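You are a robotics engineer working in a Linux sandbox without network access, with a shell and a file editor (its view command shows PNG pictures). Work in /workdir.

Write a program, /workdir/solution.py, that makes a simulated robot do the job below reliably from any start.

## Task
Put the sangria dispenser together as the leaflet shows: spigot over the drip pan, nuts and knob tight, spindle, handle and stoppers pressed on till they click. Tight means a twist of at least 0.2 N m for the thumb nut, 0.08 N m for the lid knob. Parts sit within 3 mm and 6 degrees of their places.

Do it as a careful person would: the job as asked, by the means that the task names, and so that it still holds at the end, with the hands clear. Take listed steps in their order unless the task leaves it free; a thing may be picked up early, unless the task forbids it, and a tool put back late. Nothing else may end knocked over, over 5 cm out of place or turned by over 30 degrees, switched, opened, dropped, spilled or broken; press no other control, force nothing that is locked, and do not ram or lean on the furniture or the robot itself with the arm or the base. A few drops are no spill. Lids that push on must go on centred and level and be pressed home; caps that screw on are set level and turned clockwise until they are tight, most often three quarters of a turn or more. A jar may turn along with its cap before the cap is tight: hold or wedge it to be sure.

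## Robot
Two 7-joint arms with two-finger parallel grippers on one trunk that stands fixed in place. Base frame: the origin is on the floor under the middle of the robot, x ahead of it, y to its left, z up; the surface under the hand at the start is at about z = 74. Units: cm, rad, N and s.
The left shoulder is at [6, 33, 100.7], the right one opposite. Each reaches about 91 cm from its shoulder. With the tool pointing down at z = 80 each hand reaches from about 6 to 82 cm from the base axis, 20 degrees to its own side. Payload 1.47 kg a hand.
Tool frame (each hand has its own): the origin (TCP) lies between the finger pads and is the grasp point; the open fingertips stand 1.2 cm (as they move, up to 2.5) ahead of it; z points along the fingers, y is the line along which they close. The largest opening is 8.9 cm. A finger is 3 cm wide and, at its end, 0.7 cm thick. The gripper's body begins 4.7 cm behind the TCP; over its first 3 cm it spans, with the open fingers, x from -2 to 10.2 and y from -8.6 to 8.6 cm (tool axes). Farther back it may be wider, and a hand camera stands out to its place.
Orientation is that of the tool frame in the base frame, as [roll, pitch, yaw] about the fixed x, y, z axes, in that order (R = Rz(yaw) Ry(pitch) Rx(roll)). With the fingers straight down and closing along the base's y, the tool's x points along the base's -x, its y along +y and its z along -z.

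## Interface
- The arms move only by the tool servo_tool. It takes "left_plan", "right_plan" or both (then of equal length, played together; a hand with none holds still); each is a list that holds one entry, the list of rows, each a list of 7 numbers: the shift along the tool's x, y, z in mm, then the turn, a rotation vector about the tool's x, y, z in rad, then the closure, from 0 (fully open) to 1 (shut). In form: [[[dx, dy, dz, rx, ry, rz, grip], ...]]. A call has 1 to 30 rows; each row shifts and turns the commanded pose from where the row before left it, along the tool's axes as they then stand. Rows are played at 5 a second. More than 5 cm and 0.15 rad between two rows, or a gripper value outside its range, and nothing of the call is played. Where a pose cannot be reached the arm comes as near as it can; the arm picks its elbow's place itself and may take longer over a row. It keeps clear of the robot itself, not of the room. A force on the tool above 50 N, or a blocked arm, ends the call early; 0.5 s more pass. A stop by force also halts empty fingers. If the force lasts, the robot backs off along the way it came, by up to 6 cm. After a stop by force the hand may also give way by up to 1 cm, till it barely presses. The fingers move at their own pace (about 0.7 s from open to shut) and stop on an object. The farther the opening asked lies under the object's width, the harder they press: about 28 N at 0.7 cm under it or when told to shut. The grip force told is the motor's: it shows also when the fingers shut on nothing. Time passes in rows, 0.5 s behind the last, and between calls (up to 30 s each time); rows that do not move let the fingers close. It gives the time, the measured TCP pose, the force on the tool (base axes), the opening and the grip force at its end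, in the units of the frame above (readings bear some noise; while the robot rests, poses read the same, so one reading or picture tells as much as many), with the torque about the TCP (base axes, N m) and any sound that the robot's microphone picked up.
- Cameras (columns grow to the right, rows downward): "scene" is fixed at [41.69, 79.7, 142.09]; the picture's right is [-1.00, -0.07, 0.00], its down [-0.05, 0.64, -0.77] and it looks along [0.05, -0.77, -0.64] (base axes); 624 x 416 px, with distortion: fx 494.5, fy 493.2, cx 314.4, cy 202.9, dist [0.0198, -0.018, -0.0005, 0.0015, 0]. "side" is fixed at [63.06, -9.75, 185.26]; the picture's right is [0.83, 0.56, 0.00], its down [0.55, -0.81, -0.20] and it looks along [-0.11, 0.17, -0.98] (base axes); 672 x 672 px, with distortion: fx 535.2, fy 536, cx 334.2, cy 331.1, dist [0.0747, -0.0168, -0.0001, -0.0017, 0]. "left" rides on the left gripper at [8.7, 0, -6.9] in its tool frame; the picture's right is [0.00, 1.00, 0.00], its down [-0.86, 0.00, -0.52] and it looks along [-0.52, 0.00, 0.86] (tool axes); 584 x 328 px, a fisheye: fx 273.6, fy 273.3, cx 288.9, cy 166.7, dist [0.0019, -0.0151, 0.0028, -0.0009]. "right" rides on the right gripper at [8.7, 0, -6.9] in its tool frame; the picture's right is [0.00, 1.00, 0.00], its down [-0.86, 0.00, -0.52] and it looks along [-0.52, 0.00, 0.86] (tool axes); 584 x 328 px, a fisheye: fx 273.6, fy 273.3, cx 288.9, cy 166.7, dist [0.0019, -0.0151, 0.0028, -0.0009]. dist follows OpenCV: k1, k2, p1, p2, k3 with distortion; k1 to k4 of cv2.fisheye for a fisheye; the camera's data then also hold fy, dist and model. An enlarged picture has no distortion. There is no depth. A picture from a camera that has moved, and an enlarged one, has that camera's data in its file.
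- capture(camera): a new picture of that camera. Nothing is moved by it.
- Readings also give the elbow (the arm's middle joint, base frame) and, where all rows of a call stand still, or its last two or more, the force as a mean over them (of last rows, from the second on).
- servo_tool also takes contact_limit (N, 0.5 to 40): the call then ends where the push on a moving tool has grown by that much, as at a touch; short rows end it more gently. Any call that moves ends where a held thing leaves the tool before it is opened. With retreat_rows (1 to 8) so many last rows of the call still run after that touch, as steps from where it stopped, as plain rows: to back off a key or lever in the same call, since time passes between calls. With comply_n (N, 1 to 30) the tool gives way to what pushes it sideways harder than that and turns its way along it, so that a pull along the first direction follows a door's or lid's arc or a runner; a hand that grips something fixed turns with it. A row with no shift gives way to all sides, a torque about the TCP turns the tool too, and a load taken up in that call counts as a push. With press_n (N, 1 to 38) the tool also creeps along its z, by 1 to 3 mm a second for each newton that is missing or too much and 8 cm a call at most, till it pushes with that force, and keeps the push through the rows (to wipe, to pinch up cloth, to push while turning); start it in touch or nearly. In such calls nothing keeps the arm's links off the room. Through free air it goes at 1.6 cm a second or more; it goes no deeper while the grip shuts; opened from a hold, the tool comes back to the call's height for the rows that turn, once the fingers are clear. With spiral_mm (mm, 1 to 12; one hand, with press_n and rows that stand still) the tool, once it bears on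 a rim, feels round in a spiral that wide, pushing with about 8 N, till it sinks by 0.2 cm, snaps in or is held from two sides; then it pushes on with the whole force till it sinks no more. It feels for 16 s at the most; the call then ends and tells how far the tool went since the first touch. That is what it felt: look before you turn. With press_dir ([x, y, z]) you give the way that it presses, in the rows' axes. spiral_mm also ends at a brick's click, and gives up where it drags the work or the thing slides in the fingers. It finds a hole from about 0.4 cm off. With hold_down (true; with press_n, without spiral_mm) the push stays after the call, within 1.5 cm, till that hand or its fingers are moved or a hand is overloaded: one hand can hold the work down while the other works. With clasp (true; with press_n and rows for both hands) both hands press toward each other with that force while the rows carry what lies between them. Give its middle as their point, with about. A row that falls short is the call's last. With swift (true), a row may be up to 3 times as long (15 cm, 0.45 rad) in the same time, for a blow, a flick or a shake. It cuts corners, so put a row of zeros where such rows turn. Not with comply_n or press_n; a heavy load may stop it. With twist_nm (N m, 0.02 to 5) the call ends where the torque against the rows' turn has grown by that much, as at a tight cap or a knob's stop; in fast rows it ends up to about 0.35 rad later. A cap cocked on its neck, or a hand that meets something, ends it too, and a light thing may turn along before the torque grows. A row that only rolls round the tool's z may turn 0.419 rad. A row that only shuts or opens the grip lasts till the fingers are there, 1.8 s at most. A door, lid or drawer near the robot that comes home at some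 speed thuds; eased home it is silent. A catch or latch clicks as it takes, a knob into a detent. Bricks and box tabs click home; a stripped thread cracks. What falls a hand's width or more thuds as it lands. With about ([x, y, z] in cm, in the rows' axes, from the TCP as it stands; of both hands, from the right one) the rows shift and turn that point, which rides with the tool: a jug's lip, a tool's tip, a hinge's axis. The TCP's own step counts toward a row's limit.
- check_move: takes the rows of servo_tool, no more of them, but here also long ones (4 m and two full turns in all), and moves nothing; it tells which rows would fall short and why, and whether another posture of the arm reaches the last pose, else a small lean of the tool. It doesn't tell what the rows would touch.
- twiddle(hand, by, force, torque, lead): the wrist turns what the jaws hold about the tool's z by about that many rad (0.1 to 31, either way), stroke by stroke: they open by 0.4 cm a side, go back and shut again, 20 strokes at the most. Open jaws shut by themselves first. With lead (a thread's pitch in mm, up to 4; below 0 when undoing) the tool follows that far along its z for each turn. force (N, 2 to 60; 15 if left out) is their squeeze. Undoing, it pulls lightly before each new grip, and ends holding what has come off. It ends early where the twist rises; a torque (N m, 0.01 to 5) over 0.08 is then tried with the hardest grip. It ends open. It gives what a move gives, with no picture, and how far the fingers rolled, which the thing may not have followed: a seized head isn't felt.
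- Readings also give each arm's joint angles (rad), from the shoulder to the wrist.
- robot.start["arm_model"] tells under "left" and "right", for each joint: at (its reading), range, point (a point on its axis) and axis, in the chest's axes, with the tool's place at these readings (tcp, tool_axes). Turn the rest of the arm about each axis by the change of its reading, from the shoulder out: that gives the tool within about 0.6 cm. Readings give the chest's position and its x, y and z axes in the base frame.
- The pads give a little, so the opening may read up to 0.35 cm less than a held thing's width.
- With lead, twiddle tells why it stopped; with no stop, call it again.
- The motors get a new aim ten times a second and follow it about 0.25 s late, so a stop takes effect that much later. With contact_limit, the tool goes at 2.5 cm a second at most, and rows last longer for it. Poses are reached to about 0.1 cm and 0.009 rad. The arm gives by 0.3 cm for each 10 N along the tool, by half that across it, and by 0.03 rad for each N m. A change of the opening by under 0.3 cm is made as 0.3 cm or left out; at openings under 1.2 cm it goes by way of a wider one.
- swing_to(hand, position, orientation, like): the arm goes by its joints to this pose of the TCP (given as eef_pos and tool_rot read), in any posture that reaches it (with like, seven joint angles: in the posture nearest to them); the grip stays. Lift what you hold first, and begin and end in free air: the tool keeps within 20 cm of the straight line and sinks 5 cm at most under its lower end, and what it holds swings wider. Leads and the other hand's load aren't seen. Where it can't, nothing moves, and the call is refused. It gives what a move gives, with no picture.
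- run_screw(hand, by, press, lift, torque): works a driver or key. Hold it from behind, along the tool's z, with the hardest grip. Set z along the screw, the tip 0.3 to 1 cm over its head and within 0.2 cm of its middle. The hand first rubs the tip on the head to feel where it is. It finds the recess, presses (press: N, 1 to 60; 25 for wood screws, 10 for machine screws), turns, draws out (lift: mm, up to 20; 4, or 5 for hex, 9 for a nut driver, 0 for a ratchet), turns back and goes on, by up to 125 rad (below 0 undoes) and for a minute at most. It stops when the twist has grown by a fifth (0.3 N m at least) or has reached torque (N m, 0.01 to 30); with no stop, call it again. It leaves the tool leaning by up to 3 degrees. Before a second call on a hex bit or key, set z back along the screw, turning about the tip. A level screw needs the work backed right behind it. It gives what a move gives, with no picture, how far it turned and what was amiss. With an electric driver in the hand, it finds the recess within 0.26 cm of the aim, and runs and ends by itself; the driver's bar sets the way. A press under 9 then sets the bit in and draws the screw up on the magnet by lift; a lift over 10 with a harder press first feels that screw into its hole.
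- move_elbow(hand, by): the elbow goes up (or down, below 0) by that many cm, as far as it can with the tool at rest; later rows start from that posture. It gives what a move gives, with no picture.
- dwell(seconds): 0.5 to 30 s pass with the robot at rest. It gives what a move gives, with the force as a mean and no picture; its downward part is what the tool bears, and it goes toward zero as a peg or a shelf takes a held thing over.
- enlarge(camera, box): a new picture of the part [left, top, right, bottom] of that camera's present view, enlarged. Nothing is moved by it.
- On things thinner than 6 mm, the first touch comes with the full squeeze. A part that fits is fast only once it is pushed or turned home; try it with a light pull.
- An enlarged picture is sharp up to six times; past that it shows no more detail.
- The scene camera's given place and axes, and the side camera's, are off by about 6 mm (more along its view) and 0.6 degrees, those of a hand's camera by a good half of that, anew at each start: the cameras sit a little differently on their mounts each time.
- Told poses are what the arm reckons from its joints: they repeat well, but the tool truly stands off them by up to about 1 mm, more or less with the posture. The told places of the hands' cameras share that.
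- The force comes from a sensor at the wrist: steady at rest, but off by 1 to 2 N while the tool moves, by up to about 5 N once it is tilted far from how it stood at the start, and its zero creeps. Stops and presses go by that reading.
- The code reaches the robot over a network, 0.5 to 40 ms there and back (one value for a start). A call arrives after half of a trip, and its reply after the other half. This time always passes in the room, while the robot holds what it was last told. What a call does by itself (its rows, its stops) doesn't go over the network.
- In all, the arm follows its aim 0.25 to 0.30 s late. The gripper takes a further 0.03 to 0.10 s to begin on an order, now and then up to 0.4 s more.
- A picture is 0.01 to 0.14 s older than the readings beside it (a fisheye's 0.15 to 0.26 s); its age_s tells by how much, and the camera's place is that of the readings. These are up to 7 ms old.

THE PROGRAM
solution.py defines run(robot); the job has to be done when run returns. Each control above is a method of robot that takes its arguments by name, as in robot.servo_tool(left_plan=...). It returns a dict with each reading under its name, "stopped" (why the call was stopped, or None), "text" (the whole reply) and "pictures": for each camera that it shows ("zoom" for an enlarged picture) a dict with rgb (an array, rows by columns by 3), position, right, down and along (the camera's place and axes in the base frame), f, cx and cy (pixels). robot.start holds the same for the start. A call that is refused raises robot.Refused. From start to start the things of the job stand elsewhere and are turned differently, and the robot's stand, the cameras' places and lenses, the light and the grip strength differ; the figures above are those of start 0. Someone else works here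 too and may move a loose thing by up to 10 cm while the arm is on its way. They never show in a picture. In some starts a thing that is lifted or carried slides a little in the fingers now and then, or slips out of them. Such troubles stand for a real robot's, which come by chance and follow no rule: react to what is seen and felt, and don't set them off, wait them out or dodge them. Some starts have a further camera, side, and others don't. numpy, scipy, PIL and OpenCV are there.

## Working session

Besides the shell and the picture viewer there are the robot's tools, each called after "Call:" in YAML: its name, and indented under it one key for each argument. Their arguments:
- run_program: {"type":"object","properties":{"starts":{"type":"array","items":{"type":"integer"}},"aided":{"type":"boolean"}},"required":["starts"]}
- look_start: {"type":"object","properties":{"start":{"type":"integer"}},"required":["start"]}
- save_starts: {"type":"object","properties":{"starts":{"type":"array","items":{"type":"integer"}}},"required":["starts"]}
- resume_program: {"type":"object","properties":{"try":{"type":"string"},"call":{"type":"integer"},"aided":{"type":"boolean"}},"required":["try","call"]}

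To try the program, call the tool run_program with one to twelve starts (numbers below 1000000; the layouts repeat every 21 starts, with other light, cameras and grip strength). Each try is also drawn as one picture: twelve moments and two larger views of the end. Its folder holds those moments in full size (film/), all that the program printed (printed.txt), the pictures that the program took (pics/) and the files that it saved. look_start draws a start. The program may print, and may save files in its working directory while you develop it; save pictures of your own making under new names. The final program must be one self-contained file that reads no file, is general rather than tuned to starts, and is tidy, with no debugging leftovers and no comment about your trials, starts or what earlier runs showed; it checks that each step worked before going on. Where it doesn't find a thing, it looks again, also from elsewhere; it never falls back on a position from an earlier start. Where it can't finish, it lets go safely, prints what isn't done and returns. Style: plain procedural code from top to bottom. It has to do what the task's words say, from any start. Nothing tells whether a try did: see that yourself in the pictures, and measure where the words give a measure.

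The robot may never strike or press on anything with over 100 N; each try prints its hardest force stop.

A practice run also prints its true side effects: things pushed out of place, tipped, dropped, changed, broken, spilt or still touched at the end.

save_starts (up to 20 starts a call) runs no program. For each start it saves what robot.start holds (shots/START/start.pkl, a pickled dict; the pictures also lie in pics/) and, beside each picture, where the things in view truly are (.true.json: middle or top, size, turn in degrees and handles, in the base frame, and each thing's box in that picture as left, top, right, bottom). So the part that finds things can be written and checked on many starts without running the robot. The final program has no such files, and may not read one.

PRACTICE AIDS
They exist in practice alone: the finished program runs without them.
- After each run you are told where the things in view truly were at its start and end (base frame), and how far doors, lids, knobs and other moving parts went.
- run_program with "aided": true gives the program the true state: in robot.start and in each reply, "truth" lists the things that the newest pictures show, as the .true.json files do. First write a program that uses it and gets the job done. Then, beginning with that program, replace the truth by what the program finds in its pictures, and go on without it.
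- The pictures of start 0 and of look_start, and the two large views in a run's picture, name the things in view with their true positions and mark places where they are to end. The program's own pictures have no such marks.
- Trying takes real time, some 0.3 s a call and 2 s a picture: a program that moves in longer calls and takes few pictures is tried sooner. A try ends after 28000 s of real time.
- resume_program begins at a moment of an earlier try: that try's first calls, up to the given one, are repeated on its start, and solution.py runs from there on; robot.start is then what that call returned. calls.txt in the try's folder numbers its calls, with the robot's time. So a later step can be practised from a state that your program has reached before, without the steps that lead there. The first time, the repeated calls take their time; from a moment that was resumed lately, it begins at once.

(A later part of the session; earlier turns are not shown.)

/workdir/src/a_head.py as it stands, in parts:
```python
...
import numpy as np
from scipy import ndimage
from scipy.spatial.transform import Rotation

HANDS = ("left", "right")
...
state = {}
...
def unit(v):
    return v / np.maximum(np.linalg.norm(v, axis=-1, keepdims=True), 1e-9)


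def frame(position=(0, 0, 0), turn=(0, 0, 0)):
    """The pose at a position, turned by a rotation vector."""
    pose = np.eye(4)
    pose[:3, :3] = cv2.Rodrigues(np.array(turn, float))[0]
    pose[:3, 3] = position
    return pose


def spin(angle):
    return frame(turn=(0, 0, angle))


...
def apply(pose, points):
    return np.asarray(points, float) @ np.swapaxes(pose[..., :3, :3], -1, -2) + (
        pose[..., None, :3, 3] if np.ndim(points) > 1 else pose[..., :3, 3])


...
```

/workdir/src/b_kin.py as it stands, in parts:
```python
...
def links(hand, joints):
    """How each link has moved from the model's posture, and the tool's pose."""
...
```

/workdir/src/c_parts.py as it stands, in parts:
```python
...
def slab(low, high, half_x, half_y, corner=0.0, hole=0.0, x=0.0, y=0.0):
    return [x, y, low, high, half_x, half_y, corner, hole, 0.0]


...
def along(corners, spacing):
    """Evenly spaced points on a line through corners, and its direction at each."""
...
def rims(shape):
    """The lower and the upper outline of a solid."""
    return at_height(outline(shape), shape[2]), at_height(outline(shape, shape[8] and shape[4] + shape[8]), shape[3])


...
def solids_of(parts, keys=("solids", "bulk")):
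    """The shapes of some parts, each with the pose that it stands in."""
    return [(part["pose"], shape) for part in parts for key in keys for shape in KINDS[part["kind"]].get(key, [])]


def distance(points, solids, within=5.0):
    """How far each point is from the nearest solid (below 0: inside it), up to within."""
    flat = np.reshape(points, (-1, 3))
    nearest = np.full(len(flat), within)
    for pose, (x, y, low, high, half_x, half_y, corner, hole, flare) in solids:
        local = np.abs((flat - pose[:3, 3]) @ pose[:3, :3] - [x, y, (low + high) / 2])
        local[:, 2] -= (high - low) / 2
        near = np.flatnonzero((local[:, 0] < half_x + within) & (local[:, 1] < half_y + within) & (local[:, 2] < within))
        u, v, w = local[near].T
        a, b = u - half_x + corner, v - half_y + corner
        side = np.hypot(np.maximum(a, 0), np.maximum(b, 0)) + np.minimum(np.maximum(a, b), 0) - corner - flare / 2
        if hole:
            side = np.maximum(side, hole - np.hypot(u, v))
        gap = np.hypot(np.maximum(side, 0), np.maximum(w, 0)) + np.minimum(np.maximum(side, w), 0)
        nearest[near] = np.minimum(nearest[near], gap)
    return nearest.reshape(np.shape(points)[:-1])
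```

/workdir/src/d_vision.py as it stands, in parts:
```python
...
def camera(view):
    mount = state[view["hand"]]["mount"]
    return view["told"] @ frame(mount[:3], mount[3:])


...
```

```bash
cd /workdir && cat dev/off.py dev/lib1.py dev/e2.py tmp/t4.py tmp/t3.py; ls runs
```

```text
import pickle,time,glob,json,os,sys
import numpy as np
np.set_printoptions(precision=3,suppress=True,linewidth=200)
for f in sorted(glob.glob('/workdir/src/[a-y]_*.py')): exec(compile(open(f).read(),f,'exec'),globals())
def truth(n):
    out={}
    for f in glob.glob(f'/workdir/shots/{n%21}/pics/*.true.json'):
        for t in json.load(open(f))['things']: out[(t['name'],*t['centre'])]=t
    return list(out.values())
def loadv(f,hand=None,w=8.87):
    j=json.load(open(f[:-3]+'json'));j['rgb']=cv2.imread(f)[...,::-1].copy()
    v=make_view(hand or ('left' if j['position'][1]>0 else 'right'),j);v['name']=f;v['blinds']=finger_solids(v['told']@inverse(CAMERA),w);v['raw']=j['rgb'];v['known']=np.zeros(j['rgb'].shape[:2],'f4');return v
def init(n): read_arms(pickle.load(open(f'/workdir/shots/{n%21}/start.pkl','rb')))
def overlay(v,parts,scale=1,box=None,others=None,gamma=0.75):
    im=(255*(v['raw'][...,::-1]/255.)**gamma).astype(np.uint8);o=np.zeros(2)
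    if box is not None: im=im[box[1]:box[3],box[0]:box[2]];o=np.array(box[:2])
    im=cv2.resize(im,None,fx=scale,fy=scale,interpolation=cv2.INTER_CUBIC if scale>1 else cv2.INTER_AREA)
    for p in parts:
        X,_=shown_edges(p,v,[q for q in (parts if others is None else others) if q is not p])
        if len(X):
            for u in (project(v,apply(p['pose'],X))-o+0.5)*scale-0.5: cv2.circle(im,tuple(np.round(u).astype(int).tolist()),1 if scale>=1 else 0,(0,255,0),-1)
    return im
def sheet(ims,cols,out='/workdir/tmp/a.png'):
    ims=list(ims);h=max(i.shape[0] for i in ims);w=max(i.shape[1] for i in ims)
    ims=[np.pad(i,((0,h-i.shape[0]),(0,w-i.shape[1]),(0,0))) for i in ims]
    while len(ims)%cols:ims.append(ims[0]*0)
    cv2.imwrite(out,np.vstack([np.hstack(ims[i:i+cols]) for i in range(0,len(ims),cols)]))
def yawof(T): return np.arctan2(T[1,0],T[0,0])
def ortho(views,z=0,area=(10,110,-62,62),pitch=0.2):
    g=np.dstack(np.meshgrid(np.arange(area[1],area[0],-pitch),np.arange(area[3],area[2],-pitch),indexing='ij'));t=0;c=0
    for v in views:
        px=project(v,np.dstack([g,np.full(g.shape[:2],74.+z)]));w=in_picture(v,px)[...,None];t=t+sample(v['rgb'],px)*w;c=c+w
    return (t/np.maximum(c,1))[...,::-1].astype(np.uint8).copy()
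import numpy as np, cv2, time, json, pickle
from scipy.spatial.transform import Rotation as Rot
S={};VERB=0
G={'left':0.,'right':0.}
UP=np.array([0,0,1.])
def keep(r):
    for k,v in r.items():
        if k not in('pictures',): S[k]=v
    return r
def pose(h):
    return np.array(S[h+'_eef_pos'],float), Rot.from_euler('xyz',S[h+'_tool_rot']).as_matrix()
def rot(v):
    return cv2.Rodrigues(np.asarray(v,float))[0]
def rotvec(R):
    return Rot.from_matrix(R).as_rotvec()
def rz(a): return rot([0,0,a])
def down(yaw=0,pitch=0):
    return rz(yaw)@rot([0,-pitch,0])@np.diag([-1.,1,-1])
def fk(h,q):
    m=S['arm_model'][h]; R=np.eye(3); t=np.array(S['chest position'],float); A=[];P=[]
    for a,p,d in zip(m['axis'],m['point'],np.asarray(q)-m['at']):
        a=np.array(a);p=np.array(p)
        A.append(R@a);P.append(R@p+t)
        Rn=R@rot(a*d); t=P[-1]-Rn@p; R=Rn
    return R@np.array(m['tcp'])+t, R@np.array(m['tool_axes']).T, np.array(A),np.array(P)
def ik(h,q,p,R,n=6):
    q=np.array(q,float); lim=np.array(S['arm_model'][h]['range'])
    for i in range(n):
        p0,R0,A,P=fk(h,q)
        e=np.r_[(p-p0)/30,rotvec(R@R0.T)]
        if np.abs(e).max()<1e-3:break
        J=np.vstack([np.cross(A,p0-P).T/30,A.T])
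        q=np.clip(q+J.T@np.linalg.solve(J@J.T+1e-4*np.eye(6),e),lim[:,0],lim[:,1])
    return q,np.abs(e).max()
def path(p0,R0,p1,R1,way=0,step=4.0,turn=0.14):
    """poses on a straight line; the turn is split into a roll about the tool's z and a swing"""
    D=R0.T@R1; z=D[:,2]; ax=np.cross([0,0,1],z); s=np.linalg.norm(ax); sw=ax/max(s,1e-9)*np.arctan2(s,z[2])
    T=rot(sw).T@D; roll=np.arctan2(T[1,0],T[0,0])+way*2*np.pi
    n=int(max(1,np.ceil(np.linalg.norm(p1-p0)/step),np.ceil(np.hypot(np.linalg.norm(sw),roll)/turn)))
    return [(p0+(p1-p0)*i/n,R0@rot(sw*i/n)@rz(roll*i/n)) for i in range(1,n+1)]
def follow(h,q,poses):
    worst=0
    for p,R in poses:
        q,e=ik(h,q,p,R); worst=max(worst,e)
        if worst>0.01:break
    return q,worst
def rows_of(p0,R0,poses,g):
    rows=[]
    for p,R in poses:
        rows.append([*map(float,R0.T@(p-p0)*10),*map(float,rotvec(R0.T@R)),float(g)]);p0,R0=p,R
    return rows
def go(robot,h,p,R=None,g=None,step=4.0,**kw):
    p0,R0=pose(h);p=np.array(p,float)
    if R is None:R=R0
    if g is not None:G[h]=g
    opts=sorted((path(p0,R0,p,R,w,step) for w in(0,-1,1)),key=len)
    for ps in opts[:2]:
        q,e=follow(h,S[h+'_joint angles'],ps)
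        if e<0.01:break
    else:
        print('UNREACHABLE',h,np.round(p,1),np.round(q,2));return None
    rows=rows_of(p0,R0,ps,G[h])
    for i in range(0,len(rows),30):
        r=keep(robot.servo_tool(**{h+'_plan':[rows[i:i+30]]},**kw))
        if r['stopped']:break
    p1,R1=pose(h)
    VERB and print('go',h,np.round(p,2),'err',np.round(p1-p,2),np.round(rotvec(R1@R.T),3),r['stopped'],'t',S['clock'],'q',S[h+'_joint angles'],'dq',np.round(np.array(S[h+'_joint angles'])-q,2))
    return r
CAMP=np.array([8.72,0,-6.91]); CAMR=np.array([[0,1,0],[-.856,0,-.517],[-.517,0,.856]])
def fish(h,X):
    p,R=pose(h); v=CAMR@(R.T@(np.array(X)-p)-CAMP)
    r=np.hypot(v[0],v[1]); th=np.arctan2(r,v[2])
    return np.array([288.9,166.7])+273.6*th*v[:2]/max(r,1e-9), np.linalg.norm(v)
def zoom(robot,h,X,rad):
    uv,d=fish(h,X); w=max(273.6*np.arctan(rad/d),48);hh=min(w,uv[1],328-uv[1])
    box=[int(max(0,uv[0]-w)),int(uv[1]-hh),int(min(584,uv[0]+w)),int(uv[1]+hh)]
    r=robot.enlarge(camera=h,box=box)
    return r['pictures']['zoom']
def settle(robot,t=0.6):
    keep(robot.dwell(seconds=t))
def view(robot,h,X,dist,yaw,pitch,off=0.0):
    R=down(yaw,pitch); a=rot([0,off,0])@CAMR[2]
    r=go(robot,h,np.array(X)-R@a*dist-R@CAMP,R)
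    if r: settle(robot)
    return r
def tipz(w): return np.sqrt(5.5**2-(w/2-0.9)**2)-3
def gw(w): return float(np.clip(1-w/8.87,0,1))
def rep(h,tag,r=None):
    print(tag,'p',S[h+'_eef_pos'],'r',S[h+'_tool_rot'],'F',S[h+'_wrist_force'],'T',S[h+'_torque'],'w',S[h+'_width'],'gf',S[h+'_grip_force'],'t',S['clock'],'|',r['stopped'] if r else '',extra(r) if r else '')
def extra(r):
    return [l for l in r['text'].split('\n') if not l.startswith(('left_','right_','chest','clock','left joints allow','right joints allow'))]
def grip(robot,h,w,n=2):
    G[h]=gw(w);return keep(robot.servo_tool(**{h+'_plan':[[[0,0,0,0,0,0,G[h]]]*n]}))
def fine(robot,h,p,R):
    for i in range(3):
        settle(robot,0.5);p0,R0=pose(h)
        if np.linalg.norm(p0-p)<0.03 and np.linalg.norm(rotvec(R0.T@R))<0.0025:break
        go(robot,h,p,R)
def push(robot,h,d,step=0.5,**kw):
    p,R=pose(h);return go(robot,h,p+np.array(d,float),R,step=step,**kw)
def elbow(robot,h):
    try:
        t=S['clock'];e=S[h+'_elbow'];r=keep(robot.move_elbow(hand=h,by=20));print('elbow',e,S[h+'_elbow'],round(S['clock']-t,1),extra(r))
    except robot.Refused as e: print('elbow refused',e)
def transit(robot,h,p,R,z=106):
    p0,R0=pose(h)
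    if p0[2]<z-1: go(robot,h,[p0[0],p0[1],z],R0)
    go(robot,h,[p[0],p[1],max(z,p[2])],R);go(robot,h,p,R)
def extra(r):
    return [l for l in r['text'].split('\n') if not l.startswith(('left_','right_','chest','clock','left joints allow','right joints allow','stopped'))]
def rep(h,tag,r=None):
    st=(r['stopped'] or '') if r else ''
    print(tag,'p',S[h+'_eef_pos'],'F',S[h+'_wrist_force'],'T',S[h+'_torque'],'w',S[h+'_width'],'t',S['clock'],'|','CONTACT' if 'as much as was asked' in st else st,extra(r) if r else '')
def resume(robot):
    keep(robot.start)
    if 'arm_model' not in S: S['arm_model']=ARM
    if 'left_width' not in S: keep(robot.dwell(seconds=0.5))
    for h in G: G[h]=1. if S[h+'_grip_force']>10 else gw(S[h+'_width'])
def scene(robot,X,rad):
    c=dict(position=np.array([41.69,79.7,142.09]),right=np.array([-0.9975,-0.0712,0]),down=np.array([-0.0455,0.6372,-0.7693]),along=np.array([0.0548,-0.7674,-0.6388]))
    v=np.array(X)-c['position'];dd=v@c['along'];u=314.4+494.5*(v@c['right'])/dd;w=202.9+494*(v@c['down'])/dd;h=494*rad/dd
    robot.enlarge(camera='scene',box=[int(max(0,u-1.5*h)),int(max(0,w-h)),int(u+1.5*h),int(w+h)])
ARM= {'left': {'at': [1.06273, -0.45134, -0.5716, 2.03645, -0.23876, 1.4954, -2.58553], 'range': [[-3.05433, 3.05433], [-2.02458, 2.05949], [-3.05433, 3.05433], [-0.05236, 3.15905], [-3.05433, 3.05433], [-1.65806, 3.10669], [-3.05433, 3.05433]], 'point': [[6.0, 33.0, 0.0], [6.0, 33.0, 0.0], [-0.22, 44.17, 26.37], [4.2, 42.08, 28.29], [34.65, 25.29, 33.19], [34.65, 25.29, 33.19], [41.09, 21.28, 23.48]], 'axis': [[0.0, 0.0, -1.0], [0.8737, 0.4865, 0.0], [0.2122, -0.3811, -0.8998], [0.498, 0.8344, -0.236], [-0.8466, 0.5268, 0.0763], [0.5284, 0.849, -0.0001], [0.0009, -0.0004, 1.0]], 'slides': [False, False, False, False, False, False, False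], 'tcp': [41.08, 21.28, 8.5], 'tool_axes': [[-1.0, 0.0005, 0.0009], [0.0005, 1.0, 0.0004], [-0.0009, 0.0004, -1.0]]}, 'right': {'at': [0.64403, -0.2145, 0.02653, 2.00765, 0.00541, 1.34809, -2.47261], 'range': [[-3.05433, 3.05433], [-2.02458, 2.05949], [-3.05433, 3.05433], [-0.05236, 3.15905], [-3.05433, 3.05433], [-1.65806, 3.10669], [-3.05433, 3.05433]], 'point': [[6.0, -33.0, 0.0], [6.0, -33.0, 0.0], [1.01, -36.75, 28.63], [5.03, -33.56, 29.75], [32.56, -11.75, 29.75], [32.56, -11.75, 29.75], [38.53, -7.04, 20.06]], 'axis': [[0.0, 0.0, 1.0], [-0.6004, 0.7997, 0.0], [-0.1703, -0.1278, 0.9771], [-0.6208, 0.7839, -0.0056], [0.7654, 0.6046, -0.2205], [-0.6199, 0.7847, -0.0003], [0.0005, 0.0, -1.0]], 'slides': [False, False, False, False, False, False, False], 'tcp': [38.53, -7.04, 5.08], 'tool_axes': [[-1.0, 0.0004, -0.0005], [0.0004, 1.0, 0.0], [0.0005, 0.0, -1.0]]}}

import time,json
CAM=frame((8.72,0,-6.91));CAM[:3,:3]=Rotation.from_matrix(np.array([[0,1,0],[-.856,0,-.517],[-.517,0,.856]]).T).as_matrix()
S={}
def swing(robot,h,T):
    q,room=solve(h,T);q=q[0]
    if room[0]<0.05: print('no ik',h);return False
    q0=np.array(S[h+'_joint angles']);t0=S['clock'];w=time.time()
    try:
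        r=robot.swing_to(hand=h,position=T[:3,3].tolist(),orientation=Rotation.from_matrix(T[:3,:3]).as_euler('xyz').tolist(),like=q.tolist())
    except robot.Refused as e:
        print('refused',h,e);return False
    S.update(r);p0=np.array(S[h+'_eef_pos'])
    print('swing',h,'dq',np.round(q-q0,2),'dt %.1f'%(S['clock']-t0),'real %.1f'%(time.time()-w),'qerr',np.round(np.abs(np.array(S[h+'_joint angles'])-q).max(),3),'perr',np.round(p0-T[:3,3],2),r['stopped'],end=' ')
    S.update(robot.dwell(seconds=0.5));print('settle',np.round(np.array(S[h+'_eef_pos'])-p0,2))
    return True
def run(robot):
    t0=time.time();S.update(robot.start);read_arms(robot.start)
    side={'left':1,'right':-1}
    for x,l in((46,0.1),(55,0.6)):
        for h in HANDS:
            swing(robot,h,shifted(pointing(0,l),[x,22*side[h],118]))
            for box in([55,0,305,250],[275,0,525,250]):
                r=robot.enlarge(camera=h,box=box)
    tr=robot.start['truth'];tr=tr['things'] if isinstance(tr,dict) else tr
    B=np.array([*[t for t in tr if 'base' in t['name']][0]['centre'][:2],77.])
    for h in HANDS: swing(robot,h,shifted(pointing(0,0.1),[34,42*side[h],112]))
    for h in HANDS:
        for hd,l in((2.7,-0.1),(1.5,0.15),(0.2,0.55),(-1.3,0.3)):
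            T=pointing(hd*side[h],l);a=(T@CAM@frame(turn=(0.17,0,0)))[:3,2]
            T=shifted(T,B-36*a-(T@CAM)[:3,3])
            if swing(robot,h,T): robot.enlarge(camera=h,box=[179,10,399,230])
        swing(robot,h,shifted(pointing(0,0.1),[34,42*side[h],112]))
    print('clock',S['clock'],'real',time.time()-t0,'began',t0%10000)
__name__='x';exec(open('tmp/t3.py').read())
ORDER=['leaflet','shelf','lid','basket']+['leg']*4+['blue stopper','red stopper','ice tube','pan']+['nut']*4+['knob','grate','handle','jar','spindle']
ims=[]
for n in map(int,sys.argv[1:]):
    init(n);fs=sorted(glob.glob(f'runs/012_start{n}/pics/*zoom.png'));V,C,base,area=calib(n,fs);parts=[base];tr=truth(n)
    for v in V: v.pop('white',0)
    line=''
    for k in ORDER:
        t0=time.time();r=search(k,V,parts,area)
        if not r: line+=f'\n  {k} NONE';continue
        m,T,s,q=r[0];parts.append(new_part(k,T));c=apply(T,[2.85,0,0]) if k=='jar' else T[:3,3]
        d=min([np.hypot(*(c[:2]-t['centre'][:2])) for t in tr if k in t['name']],default=-1)
        nx=[f for f in r if np.linalg.norm(f[1][:2,3]-T[:2,3])>1.5]
        line+=f' | {k} {s:.2f},{q:.2f} nx {nx[0][0] if nx else 0:.2f} d {d:.2f} {time.time()-t0:.1f}s'
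    print(line)
    im=ortho(V,1.2,(area[0]-2,area[1],area[2]-2,area[3]+2),0.12)
    for p in parts[2:]:
        X,_=edges(p['kind'],apply(inverse(p['pose']),p['pose'][:3,3]+[0,.01,1000]),0.35);X=apply(p['pose'],X)
        if p['kind'] in('spindle','handle','knob','jar','blue stopper','red stopper'):
            for x in X: cv2.circle(im,(int((area[3]+2-x[1])/0.12),int((area[1]-x[0])/0.12)),0,(0,255,0))
    ims.append(im)
sheet(ims,3)
exec(open('dev/off.py').read())
def calib(n,fs):
    V=[loadv(f) for f in fs[:8]];state['table']=[]
    T=search('table',V,[],(40,85,-25,25))[0][1];state['table']=[new_part('table',T)]
    area=(T[0,3]-32,T[0,3]+32,T[1,3]-41.5,T[1,3]+41.5)
    base=new_part('base',search('base',V,[],area)[0][1])
    calls=[l for l in open(os.path.dirname(fs[0])+'/../printed.txt') if l.startswith('swing')]
    nl=sum('left' in l for l in calls)-4
    C=[loadv(f,'left' if i<nl else 'right') for i,f in enumerate(fs[8:])]
    for h in HANDS:
        b=dict(base);q=calibrate(h,b,[v for v in C+V if v['hand']==h]);print(n,h,q.round(2),b['pose'][:3,3],round(np.degrees(yaw_of(b['pose'])),2),rotvec(b['pose']@inverse(level(b['pose'])))[:2],state[h]['mount'])
    base['pose']=level(b['pose']);base['pose'][2,3]=74
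    return V,C,base,area
if __name__=='__main__':
  for n in (10,5,4):
    init(n);fs=sorted(glob.glob(f'runs/012_start{n}/pics/*zoom.png'));V,C,base,area=calib(n,fs)
    T=state['table'][0]['pose'];print(T[:2,3])
    if n==10:
        def tri(vs,uvs):
            M=np.zeros((3,3));b=np.zeros(3)
            for v,uv in zip(vs,uvs):
                c=camera(v);d=unit(c[:3,:3]@np.r_[(np.array(uv)-v['centre'])/v['f'],1]);P=np.eye(3)-np.outer(d,d);M+=P;b+=P@c[:3,3]
            return np.linalg.solve(M,b)
        a=tri([V[5],V[6]],[(420,146),(367,133)]);b=tri([V[5],V[6]],[(224,360),(459,359)]);print(a-T[:3,3],b-T[:3,3],np.linalg.norm(a-b),np.arctan2(a[2]-b[2],a[0]-b[0]));rel=b-T[:3,3];u=unit((a-b)*[1,0,1]);ims=[]
    g=np.dstack(np.meshgrid(np.arange(36,-2,-0.1),np.arange(46,-3,-0.1),indexing='ij'));X=T[:3,3]+rel+g[...,:1]*u+g[...,1:]*[0,1,0];t=0;c=0
    for v in V[4:]:
        px=project(v,X);w=in_picture(v,px)[...,None];t=t+sample(v['rgb'],px)*w;c=c+w
    im=(t/np.maximum(c,1))[...,::-1].astype(np.uint8).copy()
    for k in range(0,46,5): cv2.putText(im,'|%d'%k,(460-10*k-1,378),0,0.35,(0,255,0));cv2.putText(im,'_%d'%k,(0,360-10*k-2),0,0.35,(0,255,0))
    ims.append(im)
  sheet(ims,3)
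002_start0
003_start0
004_start0
005_start0
006_start0
007_start0
008_start0
009_start0
010_start0
011_start0
012_start1
012_start10
012_start2
012_start3
012_start4
012_start5
```

View /workdir/start0/pics/000_side.png

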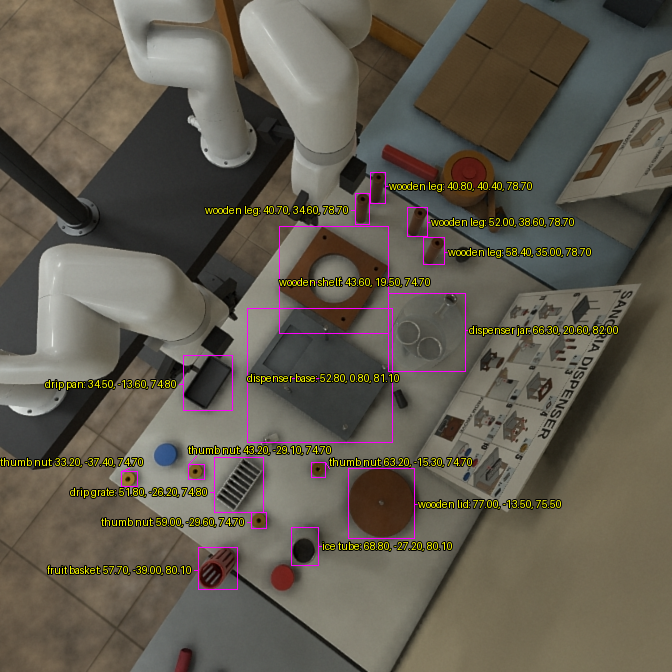

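View /workdir/start0/pics/000_scene.png

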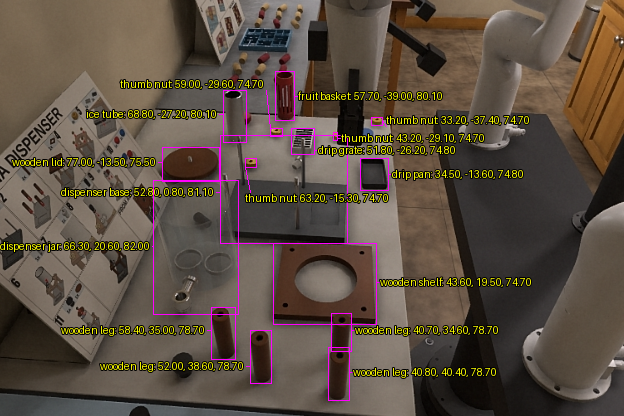

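```bash
cd /workdir
cat > src/e_hand.py <<'EOF'


# ---------------------------------------------------------------- the robot's shape

CAMERA = frame((8.72, 0, -6.91), (0, -0.543, 0)) @ spin(np.pi / 2)


def tip(width):
    """How far the fingertips stand ahead of the TCP at an opening."""
    return np.sqrt(5.5 ** 2 - (width / 2 - 0.9) ** 2) - 3.0


def finger_solids(tool, width):
    end = tip(width)
    return [(tool, shape) for side in (-1, 1) for shape in (
        slab(end - 3.9, end + 0.05, 1.6, 0.4, y=side * (width / 2 + 0.42)),
        slab(end - 7, end - 0.8, 1.1, 0.8, y=side * (width / 2 + 0.85)),
        slab(end - 9, end - 3.8, 1.2, 2.0, y=side * (width / 2 + 2.2)))]


def finger_balls(width):
    """Balls (x, y, z, radius) that fill the fingers, in the tool's frame."""
    y, z = width / 2, tip(width)
    one = [(x, y + 0.35, z - 0.35, 0.35) for x in (-1.15, -0.4, 0.4, 1.15)]
    one += [(x, y + out, z, 0) for x in (-1.5, 1.5) for out in (0, 0.7)]
    one += [(x, y + 0.65, z - back, 0.65) for x in (-0.85, 0.85) for back in (1.4, 2.4, 3.4)]
    return np.vstack([one, np.multiply(one, [1, -1, 1, 1])])


def body_balls(width):
    """Balls that fill the knuckles, the gripper's body and its camera."""
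    y, z = width / 2, tip(width)
    one = [(0, y + 1.3, z - 4.8, 1.35), (0, y + 2.6, z - 6.1, 1.5), (0, min(y + 3.7, 7.1), -5.6, 1.7),
           (0, 4.4, -8.3, 2.0), (0.4, 2.5, -7.2, 2.7), (0, 1.8, -11, 3.5)]
    middle = [(0.4, 0, -7.2, 2.7), (0, 0, -15, 4.3), (0, 0, -19.5, 4.8), (0, 0, -24.7, 5.5), (-4, 0, -9.8, 2.2),
              (-4, 0, -11.3, 2.2), (9.4, 0, -8.1, 2.7), (6.5, 0, -10.2, 1.9), (4.2, 0, -11.8, 1.9)]
    return np.vstack([one, np.multiply(one, [1, -1, 1, 1]), middle])


def placed_balls(poses, balls):
    centres = apply(poses, balls[:, :3])
    return np.concatenate([centres, np.broadcast_to(balls[:, 3:], (*centres.shape[:-1], 1))], -1)


def arm_balls(hand, joints):
    """Balls around the forearm and the elbow, in the base frame, wide enough for the elbow's own sway."""
    arm = state[hand]
    back = unit(arm["axes"][4] * ((arm["points"][3] - arm["points"][4]) @ arm["axes"][4]))
    balls = [(*(arm["points"][4] + length * back), 6.5 + length / 12) for length in (0, 7, 14, 21, 28)]
    return placed_balls(links(hand, joints)[0][..., 3, :, :], np.array(balls + [(*arm["points"][3], 10)]))


def part_points(parts):
    """Points all over some parts, in the base frame."""
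    points = []
    for pose, shape in solids_of(parts):
        low, high = rims(shape)
        for share in np.linspace(0, 1, 2 + int((shape[3] - shape[2]) / 2.5)):
            loop = low + share * (high - low)
            points.append(apply(pose, along(np.vstack([loop, loop[:1]]), min(2, shape[4] + 0.3))[0]))
    return np.vstack(points)


def gap(balls, solids, within=3.0):
    """For each set of balls, how far it keeps from the solids, up to within."""
    if not balls.size:
        return np.zeros(balls.shape[:-2])
    reach = within + balls[..., 3].max()
    return np.minimum((distance(balls[..., :3], solids, reach) - balls[..., 3]).min(-1), within)


def gap_between(balls, others):
    """For each set of balls, how far it keeps from other balls."""
    apart = cdist(balls[..., :3].reshape(-1, 3), others[:, :3]) - others[:, 3]
    return (apart.min(1).reshape(balls.shape[:-1]) - balls[..., 3]).min(-1)
EOF
python - <<'EOF'
import re
s=open('/workdir/src/a_head.py').read()
s=s.replace("from scipy import ndimage\n","from scipy import ndimage\nfrom scipy.spatial.distance import cdist\n")
open('/workdir/src/a_head.py','w').write(s)
s=open('/workdir/src/c_parts.py').read()
s=s.replace("""    nearest = np.full(len(flat), within)
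    for pose, (x, y, low, high, half_x, half_y, corner, hole, flare) in solids:
""","""    nearest = np.full(len(flat), within)
    bounds = flat.min(0, initial=1e9), flat.max(0, initial=-1e9)
    for pose, (x, y, low, high, half_x, half_y, corner, hole, flare) in solids:
        middle = pose[:3] @ [x, y, (low + high) / 2, 1]
        size = np.abs(pose[:3, :3]) @ [half_x, half_y, (high - low) / 2] + within
        if (middle + size < bounds[0]).any() or (middle - size > bounds[1]).any():
            continue
""")
open('/workdir/src/c_parts.py','w').write(s)
EOF
ls runs/010_start0/pics | head -50; ls runs/011_start0/pics | tail -40; cat runs/008_start0/printed.txt | tail -30 | cut -c1-330
```

```text
262_zoom.json
262_zoom.png
276_zoom.json
276_zoom.png
277_zoom.json
277_zoom.png
279_zoom.json
279_zoom.png
281_zoom.json
281_zoom.png
283_zoom.json
283_zoom.png
293_zoom.json
293_zoom.png
306_zoom.json
306_zoom.png
308_zoom.json
308_zoom.png
310_zoom.json
310_zoom.png
321_zoom.json
321_zoom.png
330_zoom.json
330_zoom.png
332_zoom.json
332_zoom.png
364_zoom.json
364_zoom.png
396_zoom.json
396_zoom.png
422_zoom.json
422_zoom.png
423_zoom.json
423_zoom.png
436_zoom.json
436_zoom.png
458_zoom.json
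458_zoom.png
459_zoom.json
459_zoom.png
472_zoom.json
472_zoom.png
491_zoom.json
491_zoom.png
495_zoom.json
495_zoom.png
seat p [63.04, -5.8, 84.77] r [3.138, 0.003, 1.937] F [0.8, 0.7, 0.2] T [-0.01, -0.04, 0.01] w 2.55 gf 27.5 t 46.6 | stopped in row 23 (left hand): the force on the tool changed by as much as was asked; the commanded pose now lies on the row's line, as far along as the tool got ["stopped in row 23 (left hand): the force on the t
UNREACHABLE left [ 63.   -5.8 100. ] [ 0.62  0.91 -0.06  0.76  0.04  1.47  3.05]
gripped p [51.93, 38.59, 83.03] r [3.142, 0.0, 2.642] F [0.1, -0.3, -0.5] T [0.04, -0.02, -0.01] w 2.61 gf 27.7 t 58.7 | None []
elbow [24.19, 24.89, 122.79] [24.19, 24.89, 122.79] 0.8 ['left hand out of reach, approached as far as the arm can: row 1']
over rod p [63.21, 7.5, 98.2] r [3.14, 0.002, 1.943] F [-0.1, 0.4, -0.8] T [-0.06, -0.02, -0.01] w 2.61 gf 28.0 t 70.0 |  
down off 0.2 p [63.23, 7.45, 97.19] r [3.14, 0.003, 1.943] F [-0.8, 0.1, 0.5] T [-0.16, 0.08, 0.0] w 2.61 gf 27.8 t 71.4 | stopped in row 5 (left hand): the force on the tool changed by as much as was asked; the commanded pose now lies on the row's line, as far along as the tool got ["stopped in row 5 (left hand): the force on t
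spiral p [63.14, 7.46, 89.13] r [-3.14, 0.002, 1.942] F [-3.1, -0.1, 0.6] T [-0.02, 0.07, -0.01] w 2.61 gf 28.2 t 84.0 | None []
seat p [63.12, 7.44, 84.81] r [3.141, 0.002, 1.942] F [-3.9, 0.2, 0.7] T [-0.02, 0.06, -0.01] w 2.61 gf 28.0 t 86.9 | stopped in row 11 (left hand): the force on the tool changed by as much as was asked; the commanded pose now lies on the row's line, as far along as the tool got ["stopped in row 11 (left hand): the force on the 
gripped p [40.68, 40.34, 82.95] r [-3.14, -0.002, 1.564] F [-0.1, 0.0, 0.2] T [-0.02, 0.02, -0.01] w 2.49 gf 27.7 t 105.5 | None []
elbow [19.51, 23.79, 125.6] [19.51, 23.79, 125.6] 0.9 ['left hand out of reach, approached as far as the arm can: row 1']
over rod p [50.05, -5.85, 98.2] r [-3.138, -0.002, 1.941] F [-0.1, 0.6, -0.5] T [-0.1, -0.01, -0.01] w 2.49 gf 27.9 t 118.8 |  
down off 0.3 p [50.02, -5.8, 97.1] r [-3.136, 0.0, 1.941] F [-0.8, 0.4, 0.2] T [-0.05, 0.01, -0.01] w 2.49 gf 28.0 t 120.3 | stopped in row 5 (left hand): the force on the tool changed by as much as was asked; the commanded pose now lies on the row's line, as far along as the tool got ["stopped in row 5 (left hand): the force on
spiral p [49.92, -5.89, 89.06] r [3.136, -0.002, 1.939] F [-0.4, 0.2, -0.1] T [-0.08, -0.02, -0.01] w 2.49 gf 28.3 t 128.7 | None ['the left tool went since the first touch: [-0.09, -0.01, -7.98]']
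seat p [49.94, -5.89, 84.75] r [3.138, -0.002, 1.939] F [-0.7, 0.2, 0.0] T [-0.14, 0.03, -0.01] w 2.49 gf 27.9 t 131.6 | stopped in row 11 (left hand): the force on the tool changed by as much as was asked; the commanded pose now lies on the row's line, as far along as the tool got ["stopped in row 11 (left hand): the force on t
gripped p [40.63, 34.67, 82.93] r [-3.14, 0.004, 1.574] F [-0.4, 0.4, 0.5] T [-0.08, -0.02, -0.01] w 2.52 gf 28.1 t 150.1 | None []
elbow [14.11, 29.11, 129.12] [14.11, 29.11, 129.12] 0.9 ['left hand out of reach, approached as far as the arm can: row 1']
over rod p [50.25, 7.39, 98.17] r [3.138, 0.003, 1.94] F [-0.2, 0.1, -0.2] T [-0.03, -0.02, -0.01] w 2.52 gf 27.9 t 162.5 |  
down off 0.45 p [50.27, 7.38, 97.22] r [3.136, 0.003, 1.94] F [-0.1, 0.4, 0.5] T [-0.02, -0.07, 0.0] w 2.52 gf 28.0 t 164.0 | stopped in row 5 (left hand): the force on the tool changed by as much as was asked; the commanded pose now lies on the row's line, as far along as the tool got ["stopped in row 5 (left hand): the force o
spiral p [49.92, 7.41, 89.23] r [-3.129, 0.012, 1.943] F [-0.2, 0.7, -0.2] T [-0.03, -0.04, 0.0] w 2.49 gf 28.1 t 174.4 | None ['the left tool went since the first touch: [-0.34, 0.08, -7.97]']
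seat p [49.89, 7.45, 84.72] r [-3.133, 0.016, 1.943] F [-0.7, 0.7, 0.3] T [-0.07, -0.07, 0.0] w 2.49 gf 28.0 t 177.3 | stopped in row 11 (left hand): the force on the tool changed by as much as was asked; the commanded pose now lies on the row's line, as far along as the tool got ["stopped in row 11 (left hand): the force on the
at shelf p [36.52, 19.38, 76.63] r [-3.14, -0.005, 1.599] F [-0.3, 0.2, 0.1] T [-0.03, -0.04, 0.0] w 4.99 gf 0.1 t 193.4 |  
shelf grip p [36.51, 19.38, 76.64] r [3.141, -0.005, 1.599] F [-0.5, -0.1, 0.1] T [-0.17, 0.08, 0.0] w 3.04 gf 27.5 t 194.8 | None []
lifted p [36.46, 19.33, 79.65] r [-3.136, -0.005, 1.599] F [-0.1, 0.3, -2.1] T [-0.06, 0.11, 0.0] w 3.04 gf 27.2 t 197.5 | None []
over p [49.28, 0.88, 91.64] r [3.14, 0.0, 1.574] F [-0.2, 0.3, -1.7] T [-0.05, 0.11, -0.01] w 3.04 gf 27.9 t 206.8 |  
shelf down p [49.34, 0.85, 90.84] r [3.135, -0.005, 1.573] F [1.1, 0.0, -1.2] T [-0.09, 0.05, 0.06] w 3.04 gf 27.6 t 208.4 | stopped in row 5 (left hand): the force on the tool changed by as much as was asked; the commanded pose now lies on the row's line, as far along as the tool got ["stopped in row 5 (left hand): the force on
nut grip p [43.17, -29.11, 76.71] r [3.142, -0.005, 1.571] F [0.4, 0.5, 0.4] T [-0.1, 0.07, 0.01] w 2.81 gf 28.2 t 229.3 | None []
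nut touch p [49.9, -5.73, 90.87] r [3.141, 0.002, 1.567] F [0.2, -0.1, 0.3] T [-0.14, 0.04, 0.0] w 2.81 gf 27.9 t 241.3 | stopped in row 7 (right hand): the force on the tool changed by as much as was asked; the commanded pose now lies on the row's line, as far along as the tool got ["stopped in row 7 (right hand): the force on 
twiddle p [49.89, -5.78, 90.64] r [3.14, 0.009, -0.864] F [0.3, 0.4, 0.4] T [-0.08, 0.03, 0.01] w 4.21 gf 0.1 t 292.2 | None ['fingers rolled: 14.992', 'strokes: 6']
twiddle p [49.92, -5.81, 90.44] r [-3.138, 0.002, -0.164] F [0.3, 0.5, 0.3] T [-0.09, 0.02, 0.0] w 4.21 gf 0.1 t 353.5 | None ['fingers rolled: 14.992', 'strokes: 6']
twiddle p [49.88, -5.82, 90.32] r [-3.129, -0.002, 1.341] F [0.3, 0.7, 0.2] T [-0.11, 0.04, 0.01] w 4.21 gf 0.0 t 410.9 | the twist at the wrist rose to the torque asked for ['fingers rolled: 11.798', 'strokes: 7', 'stopped: the twist at the wrist rose to the torque asked for']
```

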